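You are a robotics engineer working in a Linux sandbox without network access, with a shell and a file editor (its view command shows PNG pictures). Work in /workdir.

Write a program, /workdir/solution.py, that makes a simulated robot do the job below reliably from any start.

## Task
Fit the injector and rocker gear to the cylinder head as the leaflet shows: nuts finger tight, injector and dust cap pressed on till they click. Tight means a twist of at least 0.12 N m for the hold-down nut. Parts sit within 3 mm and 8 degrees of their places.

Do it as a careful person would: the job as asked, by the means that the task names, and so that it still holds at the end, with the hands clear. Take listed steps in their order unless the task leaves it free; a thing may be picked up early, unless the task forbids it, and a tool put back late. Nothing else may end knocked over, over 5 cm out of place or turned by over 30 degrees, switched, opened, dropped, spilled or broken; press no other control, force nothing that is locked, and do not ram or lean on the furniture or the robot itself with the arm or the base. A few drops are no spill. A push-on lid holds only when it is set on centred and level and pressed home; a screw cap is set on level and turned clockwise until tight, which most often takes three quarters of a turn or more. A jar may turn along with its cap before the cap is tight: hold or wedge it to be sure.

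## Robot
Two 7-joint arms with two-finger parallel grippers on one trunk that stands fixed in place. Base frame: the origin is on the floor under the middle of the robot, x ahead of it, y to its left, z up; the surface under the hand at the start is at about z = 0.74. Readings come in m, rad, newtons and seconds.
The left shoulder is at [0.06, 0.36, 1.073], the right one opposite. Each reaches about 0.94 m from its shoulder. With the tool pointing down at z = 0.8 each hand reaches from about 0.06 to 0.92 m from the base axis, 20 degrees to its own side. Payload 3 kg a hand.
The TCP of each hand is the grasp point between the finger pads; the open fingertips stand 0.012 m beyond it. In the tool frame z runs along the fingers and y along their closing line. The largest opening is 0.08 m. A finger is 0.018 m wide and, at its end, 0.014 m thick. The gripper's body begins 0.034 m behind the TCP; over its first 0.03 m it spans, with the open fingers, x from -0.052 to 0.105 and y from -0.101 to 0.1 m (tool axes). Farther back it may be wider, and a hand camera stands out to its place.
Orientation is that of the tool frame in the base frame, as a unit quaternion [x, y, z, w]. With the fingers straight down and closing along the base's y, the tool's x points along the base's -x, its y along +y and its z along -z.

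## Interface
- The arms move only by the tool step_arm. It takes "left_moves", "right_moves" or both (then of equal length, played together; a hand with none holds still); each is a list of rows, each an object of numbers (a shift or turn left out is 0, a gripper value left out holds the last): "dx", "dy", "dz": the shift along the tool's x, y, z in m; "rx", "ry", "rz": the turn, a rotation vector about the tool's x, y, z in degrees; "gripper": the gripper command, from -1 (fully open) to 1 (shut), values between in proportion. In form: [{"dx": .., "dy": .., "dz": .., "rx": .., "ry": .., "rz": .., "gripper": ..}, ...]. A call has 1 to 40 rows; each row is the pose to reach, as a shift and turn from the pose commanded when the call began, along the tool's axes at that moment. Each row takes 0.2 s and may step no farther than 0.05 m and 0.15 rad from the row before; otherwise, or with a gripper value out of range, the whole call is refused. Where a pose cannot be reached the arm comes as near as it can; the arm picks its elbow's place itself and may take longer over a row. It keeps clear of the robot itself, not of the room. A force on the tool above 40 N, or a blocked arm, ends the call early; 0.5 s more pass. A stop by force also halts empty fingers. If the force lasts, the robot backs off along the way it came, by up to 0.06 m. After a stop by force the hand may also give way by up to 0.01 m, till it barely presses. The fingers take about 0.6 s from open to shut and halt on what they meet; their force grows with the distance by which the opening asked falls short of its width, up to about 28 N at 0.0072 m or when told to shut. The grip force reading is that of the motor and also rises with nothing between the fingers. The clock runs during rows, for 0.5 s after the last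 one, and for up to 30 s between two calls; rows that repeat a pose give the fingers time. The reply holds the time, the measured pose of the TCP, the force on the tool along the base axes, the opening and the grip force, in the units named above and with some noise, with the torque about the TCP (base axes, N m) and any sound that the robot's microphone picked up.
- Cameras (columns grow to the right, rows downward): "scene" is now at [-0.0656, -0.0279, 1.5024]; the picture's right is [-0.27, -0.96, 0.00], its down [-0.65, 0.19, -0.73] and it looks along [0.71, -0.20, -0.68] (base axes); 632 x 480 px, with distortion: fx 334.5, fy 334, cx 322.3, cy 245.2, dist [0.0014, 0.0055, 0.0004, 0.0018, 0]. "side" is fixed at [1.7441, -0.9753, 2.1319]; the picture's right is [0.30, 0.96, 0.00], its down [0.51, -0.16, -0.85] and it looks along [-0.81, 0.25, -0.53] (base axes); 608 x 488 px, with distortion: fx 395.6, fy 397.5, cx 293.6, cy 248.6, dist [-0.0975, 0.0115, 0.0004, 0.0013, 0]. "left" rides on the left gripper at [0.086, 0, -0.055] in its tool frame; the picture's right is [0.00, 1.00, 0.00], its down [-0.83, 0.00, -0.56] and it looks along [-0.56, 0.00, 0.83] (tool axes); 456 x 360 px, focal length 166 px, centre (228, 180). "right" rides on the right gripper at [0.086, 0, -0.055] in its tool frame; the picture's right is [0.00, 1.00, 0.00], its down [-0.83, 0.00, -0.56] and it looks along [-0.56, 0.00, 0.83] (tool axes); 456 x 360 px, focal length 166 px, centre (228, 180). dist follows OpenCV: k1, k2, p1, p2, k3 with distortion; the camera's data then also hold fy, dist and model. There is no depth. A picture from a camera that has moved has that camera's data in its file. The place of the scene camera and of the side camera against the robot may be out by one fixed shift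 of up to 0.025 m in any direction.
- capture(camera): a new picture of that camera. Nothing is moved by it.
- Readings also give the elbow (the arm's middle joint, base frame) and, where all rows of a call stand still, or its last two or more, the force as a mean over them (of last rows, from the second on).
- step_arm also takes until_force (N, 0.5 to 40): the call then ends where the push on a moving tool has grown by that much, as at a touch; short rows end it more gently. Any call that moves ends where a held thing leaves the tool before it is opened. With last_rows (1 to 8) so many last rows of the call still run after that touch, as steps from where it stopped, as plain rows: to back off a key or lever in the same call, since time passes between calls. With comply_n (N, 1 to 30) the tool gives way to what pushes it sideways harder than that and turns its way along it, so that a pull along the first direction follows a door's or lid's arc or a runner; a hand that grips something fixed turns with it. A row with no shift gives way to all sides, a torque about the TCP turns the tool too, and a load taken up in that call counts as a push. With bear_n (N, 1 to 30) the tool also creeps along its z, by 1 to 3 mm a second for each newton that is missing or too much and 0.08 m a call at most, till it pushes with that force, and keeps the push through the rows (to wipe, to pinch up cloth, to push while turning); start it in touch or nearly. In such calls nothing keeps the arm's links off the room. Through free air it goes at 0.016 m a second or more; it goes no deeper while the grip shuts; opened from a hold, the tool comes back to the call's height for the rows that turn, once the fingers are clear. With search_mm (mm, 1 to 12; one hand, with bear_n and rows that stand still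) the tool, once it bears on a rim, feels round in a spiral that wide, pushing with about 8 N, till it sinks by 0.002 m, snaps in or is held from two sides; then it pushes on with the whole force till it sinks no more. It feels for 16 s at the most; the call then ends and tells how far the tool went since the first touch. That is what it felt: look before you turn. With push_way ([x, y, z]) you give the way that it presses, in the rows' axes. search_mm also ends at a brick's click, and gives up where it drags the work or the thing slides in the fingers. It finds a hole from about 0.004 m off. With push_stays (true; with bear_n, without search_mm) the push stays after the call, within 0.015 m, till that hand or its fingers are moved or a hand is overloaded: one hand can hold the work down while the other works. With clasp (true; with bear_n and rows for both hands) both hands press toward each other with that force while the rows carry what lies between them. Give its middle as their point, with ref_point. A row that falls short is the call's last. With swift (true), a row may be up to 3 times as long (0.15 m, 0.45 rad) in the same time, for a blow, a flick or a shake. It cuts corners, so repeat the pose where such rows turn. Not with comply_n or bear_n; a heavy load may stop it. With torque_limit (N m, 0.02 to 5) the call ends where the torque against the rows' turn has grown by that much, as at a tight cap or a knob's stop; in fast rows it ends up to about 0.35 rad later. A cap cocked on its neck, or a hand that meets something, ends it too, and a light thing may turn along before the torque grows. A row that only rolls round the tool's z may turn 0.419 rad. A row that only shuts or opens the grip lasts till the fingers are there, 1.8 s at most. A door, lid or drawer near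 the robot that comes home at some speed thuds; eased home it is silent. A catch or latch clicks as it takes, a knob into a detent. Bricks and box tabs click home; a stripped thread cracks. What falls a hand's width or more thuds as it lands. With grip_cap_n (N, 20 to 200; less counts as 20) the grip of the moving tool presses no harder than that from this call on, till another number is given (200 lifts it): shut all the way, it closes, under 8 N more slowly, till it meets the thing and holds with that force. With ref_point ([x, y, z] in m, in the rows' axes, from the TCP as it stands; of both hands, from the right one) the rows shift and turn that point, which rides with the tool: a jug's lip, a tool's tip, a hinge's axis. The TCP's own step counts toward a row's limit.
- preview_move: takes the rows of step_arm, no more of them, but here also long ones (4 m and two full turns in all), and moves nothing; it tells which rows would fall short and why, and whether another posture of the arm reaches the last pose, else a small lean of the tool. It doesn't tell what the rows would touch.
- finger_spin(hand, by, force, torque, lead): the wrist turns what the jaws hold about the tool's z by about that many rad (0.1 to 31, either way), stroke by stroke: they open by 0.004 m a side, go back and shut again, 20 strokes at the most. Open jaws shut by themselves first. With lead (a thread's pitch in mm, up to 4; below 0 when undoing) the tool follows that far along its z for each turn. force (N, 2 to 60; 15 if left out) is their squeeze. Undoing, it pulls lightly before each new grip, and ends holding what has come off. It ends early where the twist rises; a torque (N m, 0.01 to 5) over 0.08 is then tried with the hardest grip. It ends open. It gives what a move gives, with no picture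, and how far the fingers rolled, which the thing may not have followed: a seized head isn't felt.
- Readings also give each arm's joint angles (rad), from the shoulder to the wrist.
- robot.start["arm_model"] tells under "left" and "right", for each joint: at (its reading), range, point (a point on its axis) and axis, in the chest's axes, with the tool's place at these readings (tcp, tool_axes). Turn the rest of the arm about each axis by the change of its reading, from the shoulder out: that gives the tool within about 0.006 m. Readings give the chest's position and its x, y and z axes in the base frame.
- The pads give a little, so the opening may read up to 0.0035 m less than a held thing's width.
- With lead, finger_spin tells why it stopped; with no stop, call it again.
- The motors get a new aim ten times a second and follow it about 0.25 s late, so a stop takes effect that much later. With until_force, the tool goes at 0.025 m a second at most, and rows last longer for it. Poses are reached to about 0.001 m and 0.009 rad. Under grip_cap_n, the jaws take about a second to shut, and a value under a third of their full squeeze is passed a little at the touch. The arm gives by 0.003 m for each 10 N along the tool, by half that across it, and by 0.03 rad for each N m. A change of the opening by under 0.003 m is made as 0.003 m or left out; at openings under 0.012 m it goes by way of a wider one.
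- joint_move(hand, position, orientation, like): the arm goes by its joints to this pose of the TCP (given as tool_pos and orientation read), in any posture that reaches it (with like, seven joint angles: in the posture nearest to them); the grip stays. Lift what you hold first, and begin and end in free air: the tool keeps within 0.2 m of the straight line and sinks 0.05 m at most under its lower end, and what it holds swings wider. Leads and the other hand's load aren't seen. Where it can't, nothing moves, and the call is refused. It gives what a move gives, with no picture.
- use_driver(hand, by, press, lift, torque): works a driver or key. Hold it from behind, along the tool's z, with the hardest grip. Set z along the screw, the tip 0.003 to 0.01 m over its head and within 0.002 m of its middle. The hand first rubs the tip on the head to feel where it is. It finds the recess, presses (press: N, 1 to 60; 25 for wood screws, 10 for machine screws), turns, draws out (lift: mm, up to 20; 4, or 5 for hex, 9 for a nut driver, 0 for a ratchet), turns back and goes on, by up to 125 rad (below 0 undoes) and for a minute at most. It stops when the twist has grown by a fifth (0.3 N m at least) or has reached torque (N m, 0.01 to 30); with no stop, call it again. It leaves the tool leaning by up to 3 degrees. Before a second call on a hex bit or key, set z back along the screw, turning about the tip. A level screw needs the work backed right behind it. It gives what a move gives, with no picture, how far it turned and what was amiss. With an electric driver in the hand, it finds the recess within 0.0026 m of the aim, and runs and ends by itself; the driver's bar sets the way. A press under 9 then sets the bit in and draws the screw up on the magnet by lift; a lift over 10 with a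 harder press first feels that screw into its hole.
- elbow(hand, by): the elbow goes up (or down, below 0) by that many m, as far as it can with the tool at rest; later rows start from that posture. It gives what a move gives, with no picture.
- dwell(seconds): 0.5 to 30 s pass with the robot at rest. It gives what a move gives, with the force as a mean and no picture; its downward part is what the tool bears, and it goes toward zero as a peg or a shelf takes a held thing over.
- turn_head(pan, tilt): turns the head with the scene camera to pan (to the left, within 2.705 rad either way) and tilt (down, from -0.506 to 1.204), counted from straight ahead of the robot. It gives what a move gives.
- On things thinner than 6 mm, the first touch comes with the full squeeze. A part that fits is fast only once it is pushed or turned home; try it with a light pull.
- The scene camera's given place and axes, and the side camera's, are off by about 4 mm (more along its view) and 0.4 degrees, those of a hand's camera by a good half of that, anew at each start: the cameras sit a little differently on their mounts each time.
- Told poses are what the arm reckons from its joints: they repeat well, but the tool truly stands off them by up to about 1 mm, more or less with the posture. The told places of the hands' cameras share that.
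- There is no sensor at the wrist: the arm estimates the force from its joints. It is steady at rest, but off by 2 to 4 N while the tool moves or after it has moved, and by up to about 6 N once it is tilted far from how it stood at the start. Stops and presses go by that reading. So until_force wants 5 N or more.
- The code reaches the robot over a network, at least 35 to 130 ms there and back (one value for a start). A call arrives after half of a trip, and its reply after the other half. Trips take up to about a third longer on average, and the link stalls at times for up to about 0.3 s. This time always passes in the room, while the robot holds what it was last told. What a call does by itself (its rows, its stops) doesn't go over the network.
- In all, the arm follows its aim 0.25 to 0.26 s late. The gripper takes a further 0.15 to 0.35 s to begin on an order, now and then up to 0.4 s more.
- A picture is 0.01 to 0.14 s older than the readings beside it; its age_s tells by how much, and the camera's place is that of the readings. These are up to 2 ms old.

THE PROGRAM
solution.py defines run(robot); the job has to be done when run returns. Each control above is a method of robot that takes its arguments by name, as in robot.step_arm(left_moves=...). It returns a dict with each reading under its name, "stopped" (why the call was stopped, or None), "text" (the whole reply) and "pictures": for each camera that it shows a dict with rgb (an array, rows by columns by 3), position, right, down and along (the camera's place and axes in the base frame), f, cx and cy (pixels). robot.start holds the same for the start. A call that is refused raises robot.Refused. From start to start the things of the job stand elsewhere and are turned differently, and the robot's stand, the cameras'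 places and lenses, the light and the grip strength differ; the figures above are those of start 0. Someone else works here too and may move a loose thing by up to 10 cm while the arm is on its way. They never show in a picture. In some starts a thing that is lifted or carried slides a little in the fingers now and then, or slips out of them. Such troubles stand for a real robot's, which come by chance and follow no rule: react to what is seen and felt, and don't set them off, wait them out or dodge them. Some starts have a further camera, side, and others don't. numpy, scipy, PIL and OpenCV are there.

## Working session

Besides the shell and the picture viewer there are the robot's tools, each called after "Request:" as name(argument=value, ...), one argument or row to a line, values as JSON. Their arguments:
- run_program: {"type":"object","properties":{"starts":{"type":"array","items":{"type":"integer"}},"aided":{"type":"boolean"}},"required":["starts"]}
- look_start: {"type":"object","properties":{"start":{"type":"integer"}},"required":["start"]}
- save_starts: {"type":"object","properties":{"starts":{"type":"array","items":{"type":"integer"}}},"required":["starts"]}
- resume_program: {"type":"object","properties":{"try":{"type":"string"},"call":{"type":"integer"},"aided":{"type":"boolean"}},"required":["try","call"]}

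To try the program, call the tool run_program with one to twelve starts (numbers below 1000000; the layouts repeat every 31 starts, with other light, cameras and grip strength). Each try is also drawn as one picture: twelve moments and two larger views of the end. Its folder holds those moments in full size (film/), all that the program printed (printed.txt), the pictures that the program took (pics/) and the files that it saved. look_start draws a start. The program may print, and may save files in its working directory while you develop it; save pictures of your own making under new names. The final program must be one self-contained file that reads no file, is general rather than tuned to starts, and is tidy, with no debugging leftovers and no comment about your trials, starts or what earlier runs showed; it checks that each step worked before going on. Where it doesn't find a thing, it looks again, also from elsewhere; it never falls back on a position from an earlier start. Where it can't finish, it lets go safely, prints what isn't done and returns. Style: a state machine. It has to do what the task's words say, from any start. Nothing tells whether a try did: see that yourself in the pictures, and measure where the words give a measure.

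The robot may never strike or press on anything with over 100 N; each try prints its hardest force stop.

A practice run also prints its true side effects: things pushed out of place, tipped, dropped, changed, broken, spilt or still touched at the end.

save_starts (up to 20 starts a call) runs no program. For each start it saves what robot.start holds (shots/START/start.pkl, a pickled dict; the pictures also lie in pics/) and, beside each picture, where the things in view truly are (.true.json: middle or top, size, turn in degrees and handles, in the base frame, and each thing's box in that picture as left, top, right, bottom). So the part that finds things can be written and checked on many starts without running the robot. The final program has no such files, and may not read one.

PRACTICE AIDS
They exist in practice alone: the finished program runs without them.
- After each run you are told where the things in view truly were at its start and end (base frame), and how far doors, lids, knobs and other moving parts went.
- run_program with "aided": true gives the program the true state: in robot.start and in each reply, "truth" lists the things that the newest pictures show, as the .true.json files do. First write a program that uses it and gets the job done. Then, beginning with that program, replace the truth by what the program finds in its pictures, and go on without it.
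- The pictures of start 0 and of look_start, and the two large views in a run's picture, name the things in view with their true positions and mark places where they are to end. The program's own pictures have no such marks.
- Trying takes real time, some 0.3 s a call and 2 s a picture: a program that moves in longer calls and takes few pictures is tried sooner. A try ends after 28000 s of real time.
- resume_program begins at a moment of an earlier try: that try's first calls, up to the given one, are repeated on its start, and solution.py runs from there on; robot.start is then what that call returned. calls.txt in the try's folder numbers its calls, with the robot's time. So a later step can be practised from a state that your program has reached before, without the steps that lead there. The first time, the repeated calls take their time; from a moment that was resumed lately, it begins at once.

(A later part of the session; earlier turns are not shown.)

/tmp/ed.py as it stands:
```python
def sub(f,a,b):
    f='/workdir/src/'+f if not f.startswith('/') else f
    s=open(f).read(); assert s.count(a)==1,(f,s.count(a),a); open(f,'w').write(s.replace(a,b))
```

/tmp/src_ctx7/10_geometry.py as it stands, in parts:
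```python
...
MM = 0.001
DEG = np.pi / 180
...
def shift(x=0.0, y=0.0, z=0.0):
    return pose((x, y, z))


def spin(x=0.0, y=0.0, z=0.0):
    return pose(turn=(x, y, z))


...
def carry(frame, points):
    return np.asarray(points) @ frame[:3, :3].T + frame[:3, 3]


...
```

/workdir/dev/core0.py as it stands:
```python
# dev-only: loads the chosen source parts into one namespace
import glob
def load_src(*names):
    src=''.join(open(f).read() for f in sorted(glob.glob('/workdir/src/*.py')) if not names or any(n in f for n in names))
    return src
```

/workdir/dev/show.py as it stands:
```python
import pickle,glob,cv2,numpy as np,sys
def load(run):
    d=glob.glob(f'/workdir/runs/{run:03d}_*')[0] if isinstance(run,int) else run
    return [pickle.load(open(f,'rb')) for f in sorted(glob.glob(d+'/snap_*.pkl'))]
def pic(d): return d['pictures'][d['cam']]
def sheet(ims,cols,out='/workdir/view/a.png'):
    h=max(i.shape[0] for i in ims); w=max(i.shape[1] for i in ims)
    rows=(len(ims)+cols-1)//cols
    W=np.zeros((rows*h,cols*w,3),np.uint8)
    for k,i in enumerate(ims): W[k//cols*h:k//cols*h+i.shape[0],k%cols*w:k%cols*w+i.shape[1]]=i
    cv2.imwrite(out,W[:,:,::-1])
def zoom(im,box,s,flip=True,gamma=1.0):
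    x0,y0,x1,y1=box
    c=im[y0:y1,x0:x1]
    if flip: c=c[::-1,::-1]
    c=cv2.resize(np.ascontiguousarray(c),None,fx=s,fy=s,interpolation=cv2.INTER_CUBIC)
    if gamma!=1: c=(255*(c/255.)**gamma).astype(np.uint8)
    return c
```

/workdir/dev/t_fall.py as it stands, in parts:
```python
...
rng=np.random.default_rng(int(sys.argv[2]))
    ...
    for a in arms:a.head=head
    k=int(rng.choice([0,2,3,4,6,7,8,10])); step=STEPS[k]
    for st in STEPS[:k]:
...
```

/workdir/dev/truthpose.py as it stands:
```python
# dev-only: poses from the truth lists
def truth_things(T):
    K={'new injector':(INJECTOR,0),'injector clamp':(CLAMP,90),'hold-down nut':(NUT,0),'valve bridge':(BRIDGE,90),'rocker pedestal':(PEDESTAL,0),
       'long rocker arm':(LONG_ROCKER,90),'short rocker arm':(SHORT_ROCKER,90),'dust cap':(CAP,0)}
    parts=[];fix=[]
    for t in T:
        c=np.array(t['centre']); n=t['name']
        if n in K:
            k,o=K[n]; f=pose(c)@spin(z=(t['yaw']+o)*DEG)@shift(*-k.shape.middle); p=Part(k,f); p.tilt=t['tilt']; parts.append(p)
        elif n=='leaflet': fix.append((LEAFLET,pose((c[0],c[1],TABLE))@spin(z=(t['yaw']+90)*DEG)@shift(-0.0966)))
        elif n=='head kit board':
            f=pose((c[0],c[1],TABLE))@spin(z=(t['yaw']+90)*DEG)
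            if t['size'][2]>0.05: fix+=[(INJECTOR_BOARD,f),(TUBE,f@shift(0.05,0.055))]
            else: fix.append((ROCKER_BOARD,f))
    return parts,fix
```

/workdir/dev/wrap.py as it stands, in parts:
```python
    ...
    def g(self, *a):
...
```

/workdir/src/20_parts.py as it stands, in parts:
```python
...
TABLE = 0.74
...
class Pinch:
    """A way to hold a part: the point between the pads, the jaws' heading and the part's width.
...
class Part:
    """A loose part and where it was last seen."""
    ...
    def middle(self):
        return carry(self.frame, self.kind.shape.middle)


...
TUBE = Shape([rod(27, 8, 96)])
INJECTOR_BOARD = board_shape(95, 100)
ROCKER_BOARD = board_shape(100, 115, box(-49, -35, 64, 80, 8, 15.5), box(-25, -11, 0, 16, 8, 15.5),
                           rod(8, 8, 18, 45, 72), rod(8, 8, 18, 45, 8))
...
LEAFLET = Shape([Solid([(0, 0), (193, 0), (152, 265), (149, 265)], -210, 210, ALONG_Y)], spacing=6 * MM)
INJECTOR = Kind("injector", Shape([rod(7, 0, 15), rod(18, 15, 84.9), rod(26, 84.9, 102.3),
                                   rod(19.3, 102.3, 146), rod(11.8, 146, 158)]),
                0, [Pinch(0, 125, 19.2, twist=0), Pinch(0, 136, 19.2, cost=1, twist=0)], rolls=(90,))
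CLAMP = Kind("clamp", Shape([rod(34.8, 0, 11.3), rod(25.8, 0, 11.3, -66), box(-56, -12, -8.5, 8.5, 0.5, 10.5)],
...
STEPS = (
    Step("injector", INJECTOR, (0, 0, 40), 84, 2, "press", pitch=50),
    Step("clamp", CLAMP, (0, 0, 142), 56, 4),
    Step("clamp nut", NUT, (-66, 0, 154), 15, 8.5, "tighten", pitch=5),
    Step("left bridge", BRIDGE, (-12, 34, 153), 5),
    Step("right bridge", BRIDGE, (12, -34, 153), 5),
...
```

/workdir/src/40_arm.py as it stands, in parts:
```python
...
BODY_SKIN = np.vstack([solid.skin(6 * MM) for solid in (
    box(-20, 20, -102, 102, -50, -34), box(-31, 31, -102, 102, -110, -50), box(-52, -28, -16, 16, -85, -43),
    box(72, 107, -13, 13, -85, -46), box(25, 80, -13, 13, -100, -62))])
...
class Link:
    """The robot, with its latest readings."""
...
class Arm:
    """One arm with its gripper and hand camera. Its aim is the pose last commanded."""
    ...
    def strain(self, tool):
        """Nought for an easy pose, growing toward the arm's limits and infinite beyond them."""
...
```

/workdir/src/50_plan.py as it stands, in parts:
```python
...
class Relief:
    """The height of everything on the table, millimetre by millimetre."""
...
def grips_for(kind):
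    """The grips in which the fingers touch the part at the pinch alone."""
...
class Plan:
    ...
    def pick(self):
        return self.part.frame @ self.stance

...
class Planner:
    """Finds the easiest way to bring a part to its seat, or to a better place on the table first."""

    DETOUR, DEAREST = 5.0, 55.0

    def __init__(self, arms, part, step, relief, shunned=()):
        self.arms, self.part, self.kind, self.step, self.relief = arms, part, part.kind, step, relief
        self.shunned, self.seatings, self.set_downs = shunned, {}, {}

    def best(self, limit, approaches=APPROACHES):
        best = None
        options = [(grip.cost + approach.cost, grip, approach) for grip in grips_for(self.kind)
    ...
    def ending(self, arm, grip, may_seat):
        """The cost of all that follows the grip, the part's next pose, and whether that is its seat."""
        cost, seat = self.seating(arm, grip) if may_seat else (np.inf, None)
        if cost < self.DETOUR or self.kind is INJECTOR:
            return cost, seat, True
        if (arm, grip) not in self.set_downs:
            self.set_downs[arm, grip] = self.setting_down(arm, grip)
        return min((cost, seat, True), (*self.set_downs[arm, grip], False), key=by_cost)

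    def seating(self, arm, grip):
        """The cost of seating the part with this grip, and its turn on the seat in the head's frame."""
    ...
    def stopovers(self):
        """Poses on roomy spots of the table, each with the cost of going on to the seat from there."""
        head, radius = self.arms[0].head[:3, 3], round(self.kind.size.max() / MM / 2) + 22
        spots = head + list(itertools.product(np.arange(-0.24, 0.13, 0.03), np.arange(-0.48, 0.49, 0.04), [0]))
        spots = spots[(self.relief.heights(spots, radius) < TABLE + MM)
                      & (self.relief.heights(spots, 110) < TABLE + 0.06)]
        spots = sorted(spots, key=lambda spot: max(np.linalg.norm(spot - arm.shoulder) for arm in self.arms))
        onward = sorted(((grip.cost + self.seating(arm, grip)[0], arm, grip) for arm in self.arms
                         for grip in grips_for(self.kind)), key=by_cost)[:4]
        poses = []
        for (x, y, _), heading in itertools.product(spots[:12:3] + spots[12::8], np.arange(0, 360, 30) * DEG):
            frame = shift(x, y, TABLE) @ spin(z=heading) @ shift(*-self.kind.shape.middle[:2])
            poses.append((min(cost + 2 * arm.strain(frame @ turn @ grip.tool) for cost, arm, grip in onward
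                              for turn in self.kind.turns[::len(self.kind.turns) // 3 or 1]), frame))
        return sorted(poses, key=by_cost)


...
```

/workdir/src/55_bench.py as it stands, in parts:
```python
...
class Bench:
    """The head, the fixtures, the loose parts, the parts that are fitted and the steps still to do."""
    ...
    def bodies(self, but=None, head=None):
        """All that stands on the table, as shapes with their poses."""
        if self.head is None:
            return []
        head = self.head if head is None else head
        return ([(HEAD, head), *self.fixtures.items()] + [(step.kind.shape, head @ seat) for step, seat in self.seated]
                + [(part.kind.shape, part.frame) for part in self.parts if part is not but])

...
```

```bash
cd /workdir && cat dev/t_plan.py dev/lg.sh; grep -h "is not in the fingers" runs/02[0-2]*/log.txt runs/01[5-9]*/log.txt | sort | uniq -c
```

```text
exec(open('/workdir/dev/data.py').read())
L=pickle.load(open('/workdir/dev/layouts.pkl','rb')); K={s.kind.name:s.kind for s in STEPS}; SH=dict(LEAFLET=LEAFLET,TUBE=TUBE,A=INJECTOR_BOARD,B=ROCKER_BOARD)
class R: pass
def desc(pl,pick_only=False):
    g=pl.grip; rel=min((inverse(t@g.tool)@pl.stance for t in pl.part.kind.turns),key=lambda f:np.linalg.norm(turn_of(f)))
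    return f"{pl.arm.name[0]}{pl.cost:.0f}"+(f"p{g.pitch/DEG:.0f}" if g.pitch else '')+(f"x{g.contact[0,3]*1000:.0f}" if g.contact[0,3] not in (0,-0.035) else '')+(f"h{yaw_of(g.pinch.frame)/DEG:.0f}" if abs(yaw_of(g.pinch.frame))>0.01 else '')+(f"d{g.depth*1000:.0f}" if g.depth<0.003 else '')+('~%.0f'%(np.linalg.norm(turn_of(rel))/DEG) if np.linalg.norm(turn_of(rel))>0.01 else '')+('O' if pl.opening>0.079 else '')
for s in map(int,sys.argv[1:]):
    r=R(); r.start=pickle.load(open(f'/workdir/shots/{s}/start.pkl','rb')); link=Link(r); arms=[Arm(link,n) for n in('left','right')]
    head,fx,P=L[s]; fix=[(SH[n],f) for n,f in fx]; parts=[Part(K[n],f) for n,f in P]
    for a in arms:a.head=head
    seated=[];out=[];t=time.time()
    for st in STEPS:
        txt=''
        for hop in range(4):
            opts=[]
            for p in parts:
                if p.kind is st.kind:
                    rel=Relief([(HEAD,head)]+fix+seated+[(q.kind.shape,q.frame) for q in parts if q is not p])
                    pl=Planner(arms,p,st,rel).best(limit=min([o[0].cost for o in opts]+[45]))
                    if pl: opts.append((pl,p))
            if not opts:
                c=[p for p in parts if p.kind is st.kind][0]; txt+=f'--{st.name}{(c.middle-head[:3,3])[:2]}'; parts.remove(c); break
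            pl,p=min(opts,key=lambda o:o[0].cost); txt+=desc(pl)
            if pl.to_seat: parts.remove(p); break
            p.frame=pl.target; txt+='>'
            if lean_of(p.frame)>0.1:
                tl=lean_of(p.frame)/DEG; txt+=f'({tl:.0f})'; ax=-np.sign(pl.grip.pitch)*pl.grip.contact[:3,1]; up=p.frame@spin(*-ax*tl*DEG)
                p.frame=up@spin(*ax*(0 if tl<50 else 103 if p.kind is NUT else 90)*DEG); p.frame=raised(p.frame,TABLE-carry(p.frame,p.kind.shape.corners)[:,2].min())
        else: txt+='LOOP'; parts.remove(p)
        out.append(txt); seated.append((st.kind.shape,head@st.seat))
    print(s,' '.join(out),f'({time.time()-t:.0f}s)',flush=True)
#!/bin/bash
# lg.sh run from-pattern lines
grep -v -e "see_head" -e "dwell" /workdir/runs/$1/log.txt | sed 's/stops so far: [0-9]*, the hardest at [0-9]* N\( | \)\?//; s/; the commanded pose is now the measured one//; s/(the readings are from after the stop)//' | grep -v -E "^  #[0-9]+ t=[0-9]+ step_a [lr] n=([2-9]|[12][0-9])  pos.* w=[0-9.]+ *$" | grep -A${3:-30} -m1 -- "$2" | cut -c1-${4:-200}
      3   EXC Setback('the bridge is not in the fingers')
      1   EXC Setback('the long rocker is not in the fingers')
```

```bash
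cd /workdir && for d in runs/01[7-9]* runs/02*; do s=${d##*start}; echo "$(basename $d) L$((s%31)) $(grep -c '^== check' $d/log.txt) $(grep '^==' $d/log.txt | tail -1 | cut -c1-50)"; done; df -h /workdir | tail -1
```

```text
017_start7 L7 0 
018_start31 L0 4 == give_up [right bridge] #537 t=1284 cpu=374 pic 
018_start34 L3 11 == finish [] #563 t=1546 cpu=198 pic 123
018_start35 L4 0 == find_again [injector] #169 t=290 cpu=64 pic 50
018_start38 L7 4 == give_up [right bridge] #550 t=1234 cpu=314 pic 
018_start39 L8 6 == give_up [long rocker] #839 t=1603 cpu=257 pic 2
018_start40 L9 6 == give_up [long rocker] #1163 t=2178 cpu=447 pic 
018_start42 L11 2 == inspect [clamp nut] #205 t=343 cpu=69 pic 56 pl
018_start43 L12 2 == choose [clamp nut] #361 t=637 cpu=143 pic 106
018_start44 L13 0 == find_parts [injector] #206 t=364 cpu=70 pic 64
018_start46 L15 5 == find_again [pedestal] #319 t=682 cpu=127 pic 78
018_start47 L16 2 == tighten [clamp nut] #210 t=338 cpu=61 pic 57
018_start49 L18 0 == find_again [injector] #264 t=429 cpu=134 pic 80
019_start8 L8 0 
020_start32 L1 9 == choose [right rocker nut] #565 t=1166 cpu=155 m
020_start33 L2 8 == finish [left rocker nut] #828 t=1871 cpu=148 mb
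020_start37 L6 4 == finish [right bridge] #756 t=1536 cpu=280 mb=29
020_start41 L10 6 == finish [long rocker] #1796 t=3231 cpu=799 mb=22
020_start45 L14 4 == finish [right bridge] #695 t=1222 cpu=197 mb=24
020_start48 L17 11 == finish [] #859 t=1623 cpu=162 mb=221 pic 212
020_start53 L22 4 == finish [right bridge] #416 t=858 cpu=131 mb=256
020_start57 L26 4 == finish [right bridge] #380 t=849 cpu=176 mb=254
020_start62 L0 2 == finish [clamp nut] #630 t=1332 cpu=86 mb=218 pi
020_start69 L7 8 == finish [short rocker] #751 t=1364 cpu=254 mb=22
021_start62 L0 0 
022_start103 L10 11 == finish [] #949 t=2039 cpu=338 mb=225 pic 240
022_start107 L14 7 == finish [short rocker] #664 t=1156 cpu=227 mb=23
022_start110 L17 11 == finish [] #763 t=1528 cpu=181 mb=229 pic 176
022_start111 L18 11 == finish [] #750 t=1717 cpu=161 mb=222 pic 170
022_start115 L22 11 == finish [] #657 t=1529 cpu=227 mb=266 pic 144
022_start119 L26 4 == finish [right bridge] #354 t=786 cpu=382 mb=258
022_start120 L27 5 == finish [right bridge] #471 t=856 cpu=123 mb=223
022_start94 L1 11 == finish [] #638 t=1453 cpu=148 mb=272 pic 139
022_start95 L2 11 == finish [] #884 t=1790 cpu=226 mb=266 pic 199
022_start99 L6 9 == choose [right rocker nut] #660 t=1346 cpu=279 m
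/dev/vda        252G  7.1G   75G   9% /
```

```bash
cd /workdir && python3 - <<'E'
exec(open('/tmp/ed.py').read())
sub('20_parts.py',"""0, [Pinch(0, 125, 19.2, twist=0), Pinch(0, 136, 19.2, cost=1, twist=0)], rolls=(90,))""",
"""0, [Pinch(0, 125, 19.2, twist=0), Pinch(0, 136, 19.2, cost=1, twist=0),
                    Pinch(0, 72, 18, 90, twist=30, roll=90)], rolls=(90,))""")
sub('50_plan.py',"""        if cost < self.DETOUR or self.kind is INJECTOR:""","""        if cost < self.DETOUR or (self.kind is INJECTOR and not grip.pinch.roll):""")
sub('50_plan.py',"""        onward = sorted(((grip.cost + self.seating(arm, grip)[0], arm, grip) for arm in self.arms
                         for grip in grips_for(self.kind)), key=by_cost)[:4]
        poses = []
        for (x, y, _), heading in itertools.product(spots[:12:3] + spots[12::8], np.arange(0, 360, 30) * DEG):
            frame = shift(x, y, TABLE) @ spin(z=heading) @ shift(*-self.kind.shape.middle[:2])
            poses.append((min(cost + 2 * arm.strain(frame @ turn @ grip.tool) for cost, arm, grip in onward
                              for turn in self.kind.turns[::len(self.kind.turns) // 3 or 1]), frame))
        return sorted(poses, key=by_cost)
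""","""        lying, turns = spin(x=self.kind.rolls[0]), self.kind.turns[::len(self.kind.turns) // 4 or 1]
        picks = [(grip.cost + self.seating(arm, grip)[0], arm, lying @ turn @ grip.tool)
                 for arm, grip, turn in itertools.product(self.arms, grips_for(self.kind), turns)]
        picks = sorted((pick for pick in picks if carry(pick[2], BODY_SKIN)[:, 2].min() > -5 * MM), key=by_cost)
        poses = []
        for (x, y, _), heading in itertools.product(spots[:12:3] + spots[12::8], np.arange(0, 360, 30) * DEG):
            frame = shift(x, y, TABLE) @ spin(z=heading) @ shift(*-carry(lying, self.kind.shape.middle)[:2])
            poses.append((min(cost + 2 * arm.strain(frame @ tool) for cost, arm, tool in picks[:4 * len(turns)]), frame))
        return sorted(poses, key=by_cost)
""")
s=open('dev/t_fall.py').read()
s=s.replace("k=int(rng.choice([0,2,3,4,6,7,8,10]))","k=int(rng.choice([0,2,3,4,6,7,8,10] if len(sys.argv)<4 else list(map(int,sys.argv[3:]))))")
open('dev/t_fall.py','w').write(s)
E
./build.sh dev/wrap.py; awk 'length>120' src/*.py; (timeout 500 python3 dev/t_fall.py 14 1 0 > /tmp/a.txt 2>&1 &  timeout 500 python3 dev/t_plan.py 1 2 6 14 22 26 > /tmp/b.txt 2>&1; wait); cat /tmp/a.txt /tmp/b.txt
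```

```text
2147 solution.py
            poses.append((min(cost + 2 * arm.strain(frame @ tool) for cost, arm, tool in picks[:4 * len(turns)]), frame))
14 injector 90 rel [ 18.38 177.5 ] d=102 NONE 3s
15 injector 90 rel [ 84.9  175.94] d=100 NONE 4s
14 injector 90 rel [ 63.15 180.66] d=105 NONE 3s
28 injector 90 rel [100.51 227.14] d=151 NONE 3s
29 injector 90 rel [ 81.06 191.93] d=116 NONE 4s
7 injector 90 rel [ 60.26 154.52] d=79 NONE 4s
7 injector 90 rel [ 40.81 217.81] d=142 NONE 4s
8 injector 90 rel [ 35.02 167.22] d=91 NONE 3s
4 injector 90 rel [-20.2  304.92] d=229 right cost 21 pitch -45 roll 0 tolean 0 1s
0 injector 90 rel [ 36.32 191.59] d=116 NONE 3s
14 injector 90 rel [ 36.37 255.69] d=180 NONE 3s
27 injector 90 rel [ -1.21 298.32] d=222 NONE 4s
20 injector 90 rel [ -7.79 235.95] d=160 NONE 3s
30 injector 90 rel [ 50.2  189.23] d=113 NONE 4s
1 l1 r1 l1 r1p-12x-10 r4p4x20 r1p-4 r5 r1 r4 --right rocker nut[0.18 0.11] l1 (60s)
2 l1 r1 l1 r2p-4x-10 --right bridge[ 0.22 -0.11] r1p-4 r1p-4 r2x-25 l8p-4>r1 l10d1~17>r0 l1 (57s)
6 l1 l2 l1 r1p-4x-20 r12p-4x-20d-1~10>r1p4x20 r1 r1p4d1 r0 l2 --right rocker nut[0.15 0.03] --dust cap[0.2  0.03] (59s)
14 r0 r2 r0 r2p-4x-20 r14p-24h90d1O>r1p4x20 r1 r5x-25~10 r11p-4x25O>r0 r0 --right rocker nut[0.21 0.06] l27p-103d-1>(108)r13p66>(32)r0 (81s)
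22 l0 l2p-4d1 l1 r2p-4x-20 r14p-24h90d1O>r1p4x20 r1 r1 r1 l6p-12>r0 --right rocker nut[0.17 0.01] l1 (48s)
26 l0 l3~14 r3~28 r2p-4x-20 --right bridge[ 0.29 -0.15] r1 r0 r0 l7d1~28 l8p12~14>r0 --dust cap[0.14 0.09] (67s)
```

```bash
cd /workdir && cat > /tmp/t_inj.py <<'E'
exec(open('/workdir/dev/data.py').read())
L=pickle.load(open('/workdir/dev/layouts.pkl','rb')); K={s.kind.name:s.kind for s in STEPS}; SH=dict(LEAFLET=LEAFLET,TUBE=TUBE,A=INJECTOR_BOARD,B=ROCKER_BOARD)
class R: pass
for s in (14,15,28,7,0,30):
    r=R(); r.start=pickle.load(open(f'/workdir/shots/{s}/start.pkl','rb')); link=Link(r); arms=[Arm(link,n) for n in('left','right')]
    head,fx,P=L[s]; b=Bench(); b.head=head; b.fixtures={SH[n]:f for n,f in fx}; b.parts=[Part(K[n],f) for n,f in P]
    for a in arms:a.head=head
    part=[p for p in b.parts if p.kind is INJECTOR][0]
    pl=Planner(arms,part,STEPS[0],Relief(b.bodies(part)))
    so=pl.stopovers
    print(s,len(so),[round(c,1) for c,_ in so[:3]], (b.fixtures[TUBE]-head)[:2,3], (b.fixtures[INJECTOR_BOARD]-head)[:2,3])
print([(round(g.pitch/DEG),g.depth) for g in grips_for(INJECTOR) if g.pinch.roll][:8])
E
python3 /tmp/t_inj.py
```

```text
14 72 [np.float64(18.9), np.float64(18.9), np.float64(18.9)] [0.06 0.31] [0.01 0.25]
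15 84 [np.float64(18.9), np.float64(19.0), np.float64(19.1)] [0.12 0.3 ] [0.06 0.25]
28 36 [np.float64(18.9), np.float64(18.9), np.float64(18.9)] [0.07 0.28] [0.02 0.23]
7 48 [np.float64(19.3), np.float64(19.3), np.float64(19.3)] [0.06 0.29] [0.01 0.24]
0 84 [np.float64(19.2), np.float64(19.2), np.float64(19.2)] [0.05 0.29] [0.   0.24]
30 72 [np.float64(19.3), np.float64(19.3), np.float64(19.3)] [0.05 0.3 ] [0.   0.25]
[(-12, 0.0032), (-4, 0.0032), (0, 0.0032), (4, 0.0032), (12, 0.0032), (24, 0.0032), (35, 0.0032), (-45, 0.0032)]
```

```bash
cd /workdir && python3 - <<'E'
exec(open('/tmp/ed.py').read())
sub('50_plan.py',"DETOUR, DEAREST = 5.0, 55.0","DETOUR, DEAREST = 5.0, 66.0")
sub('50_plan.py',"""        picks = sorted((pick for pick in picks if carry(pick[2], BODY_SKIN)[:, 2].min() > -5 * MM), key=by_cost)
""","""        picks = [pick for pick in picks if carry(pick[2], BODY_SKIN)[:, 2].min() > -5 * MM]
        picks = sorted(picks, key=by_cost)[:4 * len(turns)]
""")
sub('50_plan.py',"for cost, arm, tool in picks[:4 * len(turns)]), frame))","for cost, arm, tool in picks), frame))")
E
./build.sh dev/wrap.py; awk 'length>120' src/*.py; (timeout 500 python3 dev/t_fall.py 14 1 0 > /tmp/a.txt 2>&1 &  timeout 500 python3 dev/t_rake.py 1 2 6 14 22 26 > /tmp/b.txt 2>&1; wait); cat /tmp/a.txt; cut -c1-200 /tmp/b.txt
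```

```text
2148 solution.py
14 injector 90 rel [ 18.38 177.5 ] d=102 right cost 60 pitch -4 roll 90 tolean 90 4s
15 injector 90 rel [ 84.9  175.94] d=100 NONE 9s
14 injector 90 rel [ 63.15 180.66] d=105 right cost 56 pitch 4 roll 90 tolean 90 2s
28 injector 90 rel [100.51 227.14] d=151 left cost 60 pitch 24 roll 90 tolean 90 4s
29 injector 90 rel [ 81.06 191.93] d=116 left cost 61 pitch 12 roll 90 tolean 90 4s
7 injector 90 rel [ 60.26 154.52] d=79 left cost 61 pitch -12 roll 90 tolean 90 5s
7 injector 90 rel [ 40.81 217.81] d=142 left cost 58 pitch 12 roll 90 tolean 90 3s
8 injector 90 rel [ 35.02 167.22] d=91 left cost 58 pitch 0 roll 90 tolean 90 3s
4 injector 90 rel [-20.2  304.92] d=229 right cost 21 pitch -45 roll 0 tolean 0 1s
0 injector 90 rel [ 36.32 191.59] d=116 right cost 56 pitch 0 roll 90 tolean 90 3s
14 injector 90 rel [ 36.37 255.69] d=180 NONE 10s
27 injector 90 rel [ -1.21 298.32] d=222 NONE 9s
20 injector 90 rel [ -7.79 235.95] d=160 right cost 56 pitch 0 roll 90 tolean 90 3s
30 injector 90 rel [ 50.2  189.23] d=113 left cost 59 pitch 12 roll 90 tolean 90 4s
1 head [ 0.69 -0.06] [('left', 1, 0), ('right', 21, -45)]
   nut [0.18 0.11] True 12s
      left [-84.96  22.76] n=3 lean 20 heading -60 strain 0.9 3s
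      right None  1s
2 head [ 0.69 -0.06] [('left', 1, 0), ('right', 21, -45)]
   bridge [ 0.22 -0.11] True 18s
      left None  1s
      right [-30. -60.] n=3 lean 0 heading 20 strain 2.0 5s
6 head [ 0.64 -0.11] [('left', 1, 0), ('right', 8, -4)]
   dust cap [0.2  0.03] True 8s
      left [ -58.98 -117.68] n=5 lean 30 heading -120 strain 1.3 22s
      right [ -28.98 -110.19] n=4 lean 10 heading 40 strain 0.7 20s
   nut [0.15 0.03] True 15s
      left [-25.98 105.  ] n=4 lean 40 heading 0 strain 2.2 4s
      right [-45.   107.94] n=4 lean 10 heading 60 strain 1.1 4s
14 head [ 0.64 -0.31] [('left', 16, -35), ('right', 0, 0)]
   nut [0.21 0.06] True 14s
      left None  1s
      right [-60.    81.96] n=4 lean 10 heading 60 strain 0.2 9s
22 head [ 0.64 -0.06] [('left', 0, 0), ('right', 17, -35)]
   nut [0.17 0.01] True 15s
      left [-62.19 122.19] n=5 lean 20 heading -140 strain 1.0 8s
      right [-85.98 124.92] n=6 lean 30 heading 65 strain 1.2 9s
26 head [ 0.64 -0.06] [('left', 0, 0), ('right', 9, -4)]
   bridge [ 0.29 -0.15] True 17s
      left None  1s
      right [-43.98 -33.75] n=2 lean 20 heading 20 strain 1.6 2s
   dust cap [0.14 0.09] True 9s
      left [-40.98  40.98] n=2 lean 10 heading -80 strain 0.1 2s
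      right [-40.98  40.98] n=2 lean 10 heading -140 strain 1.9 2s
```

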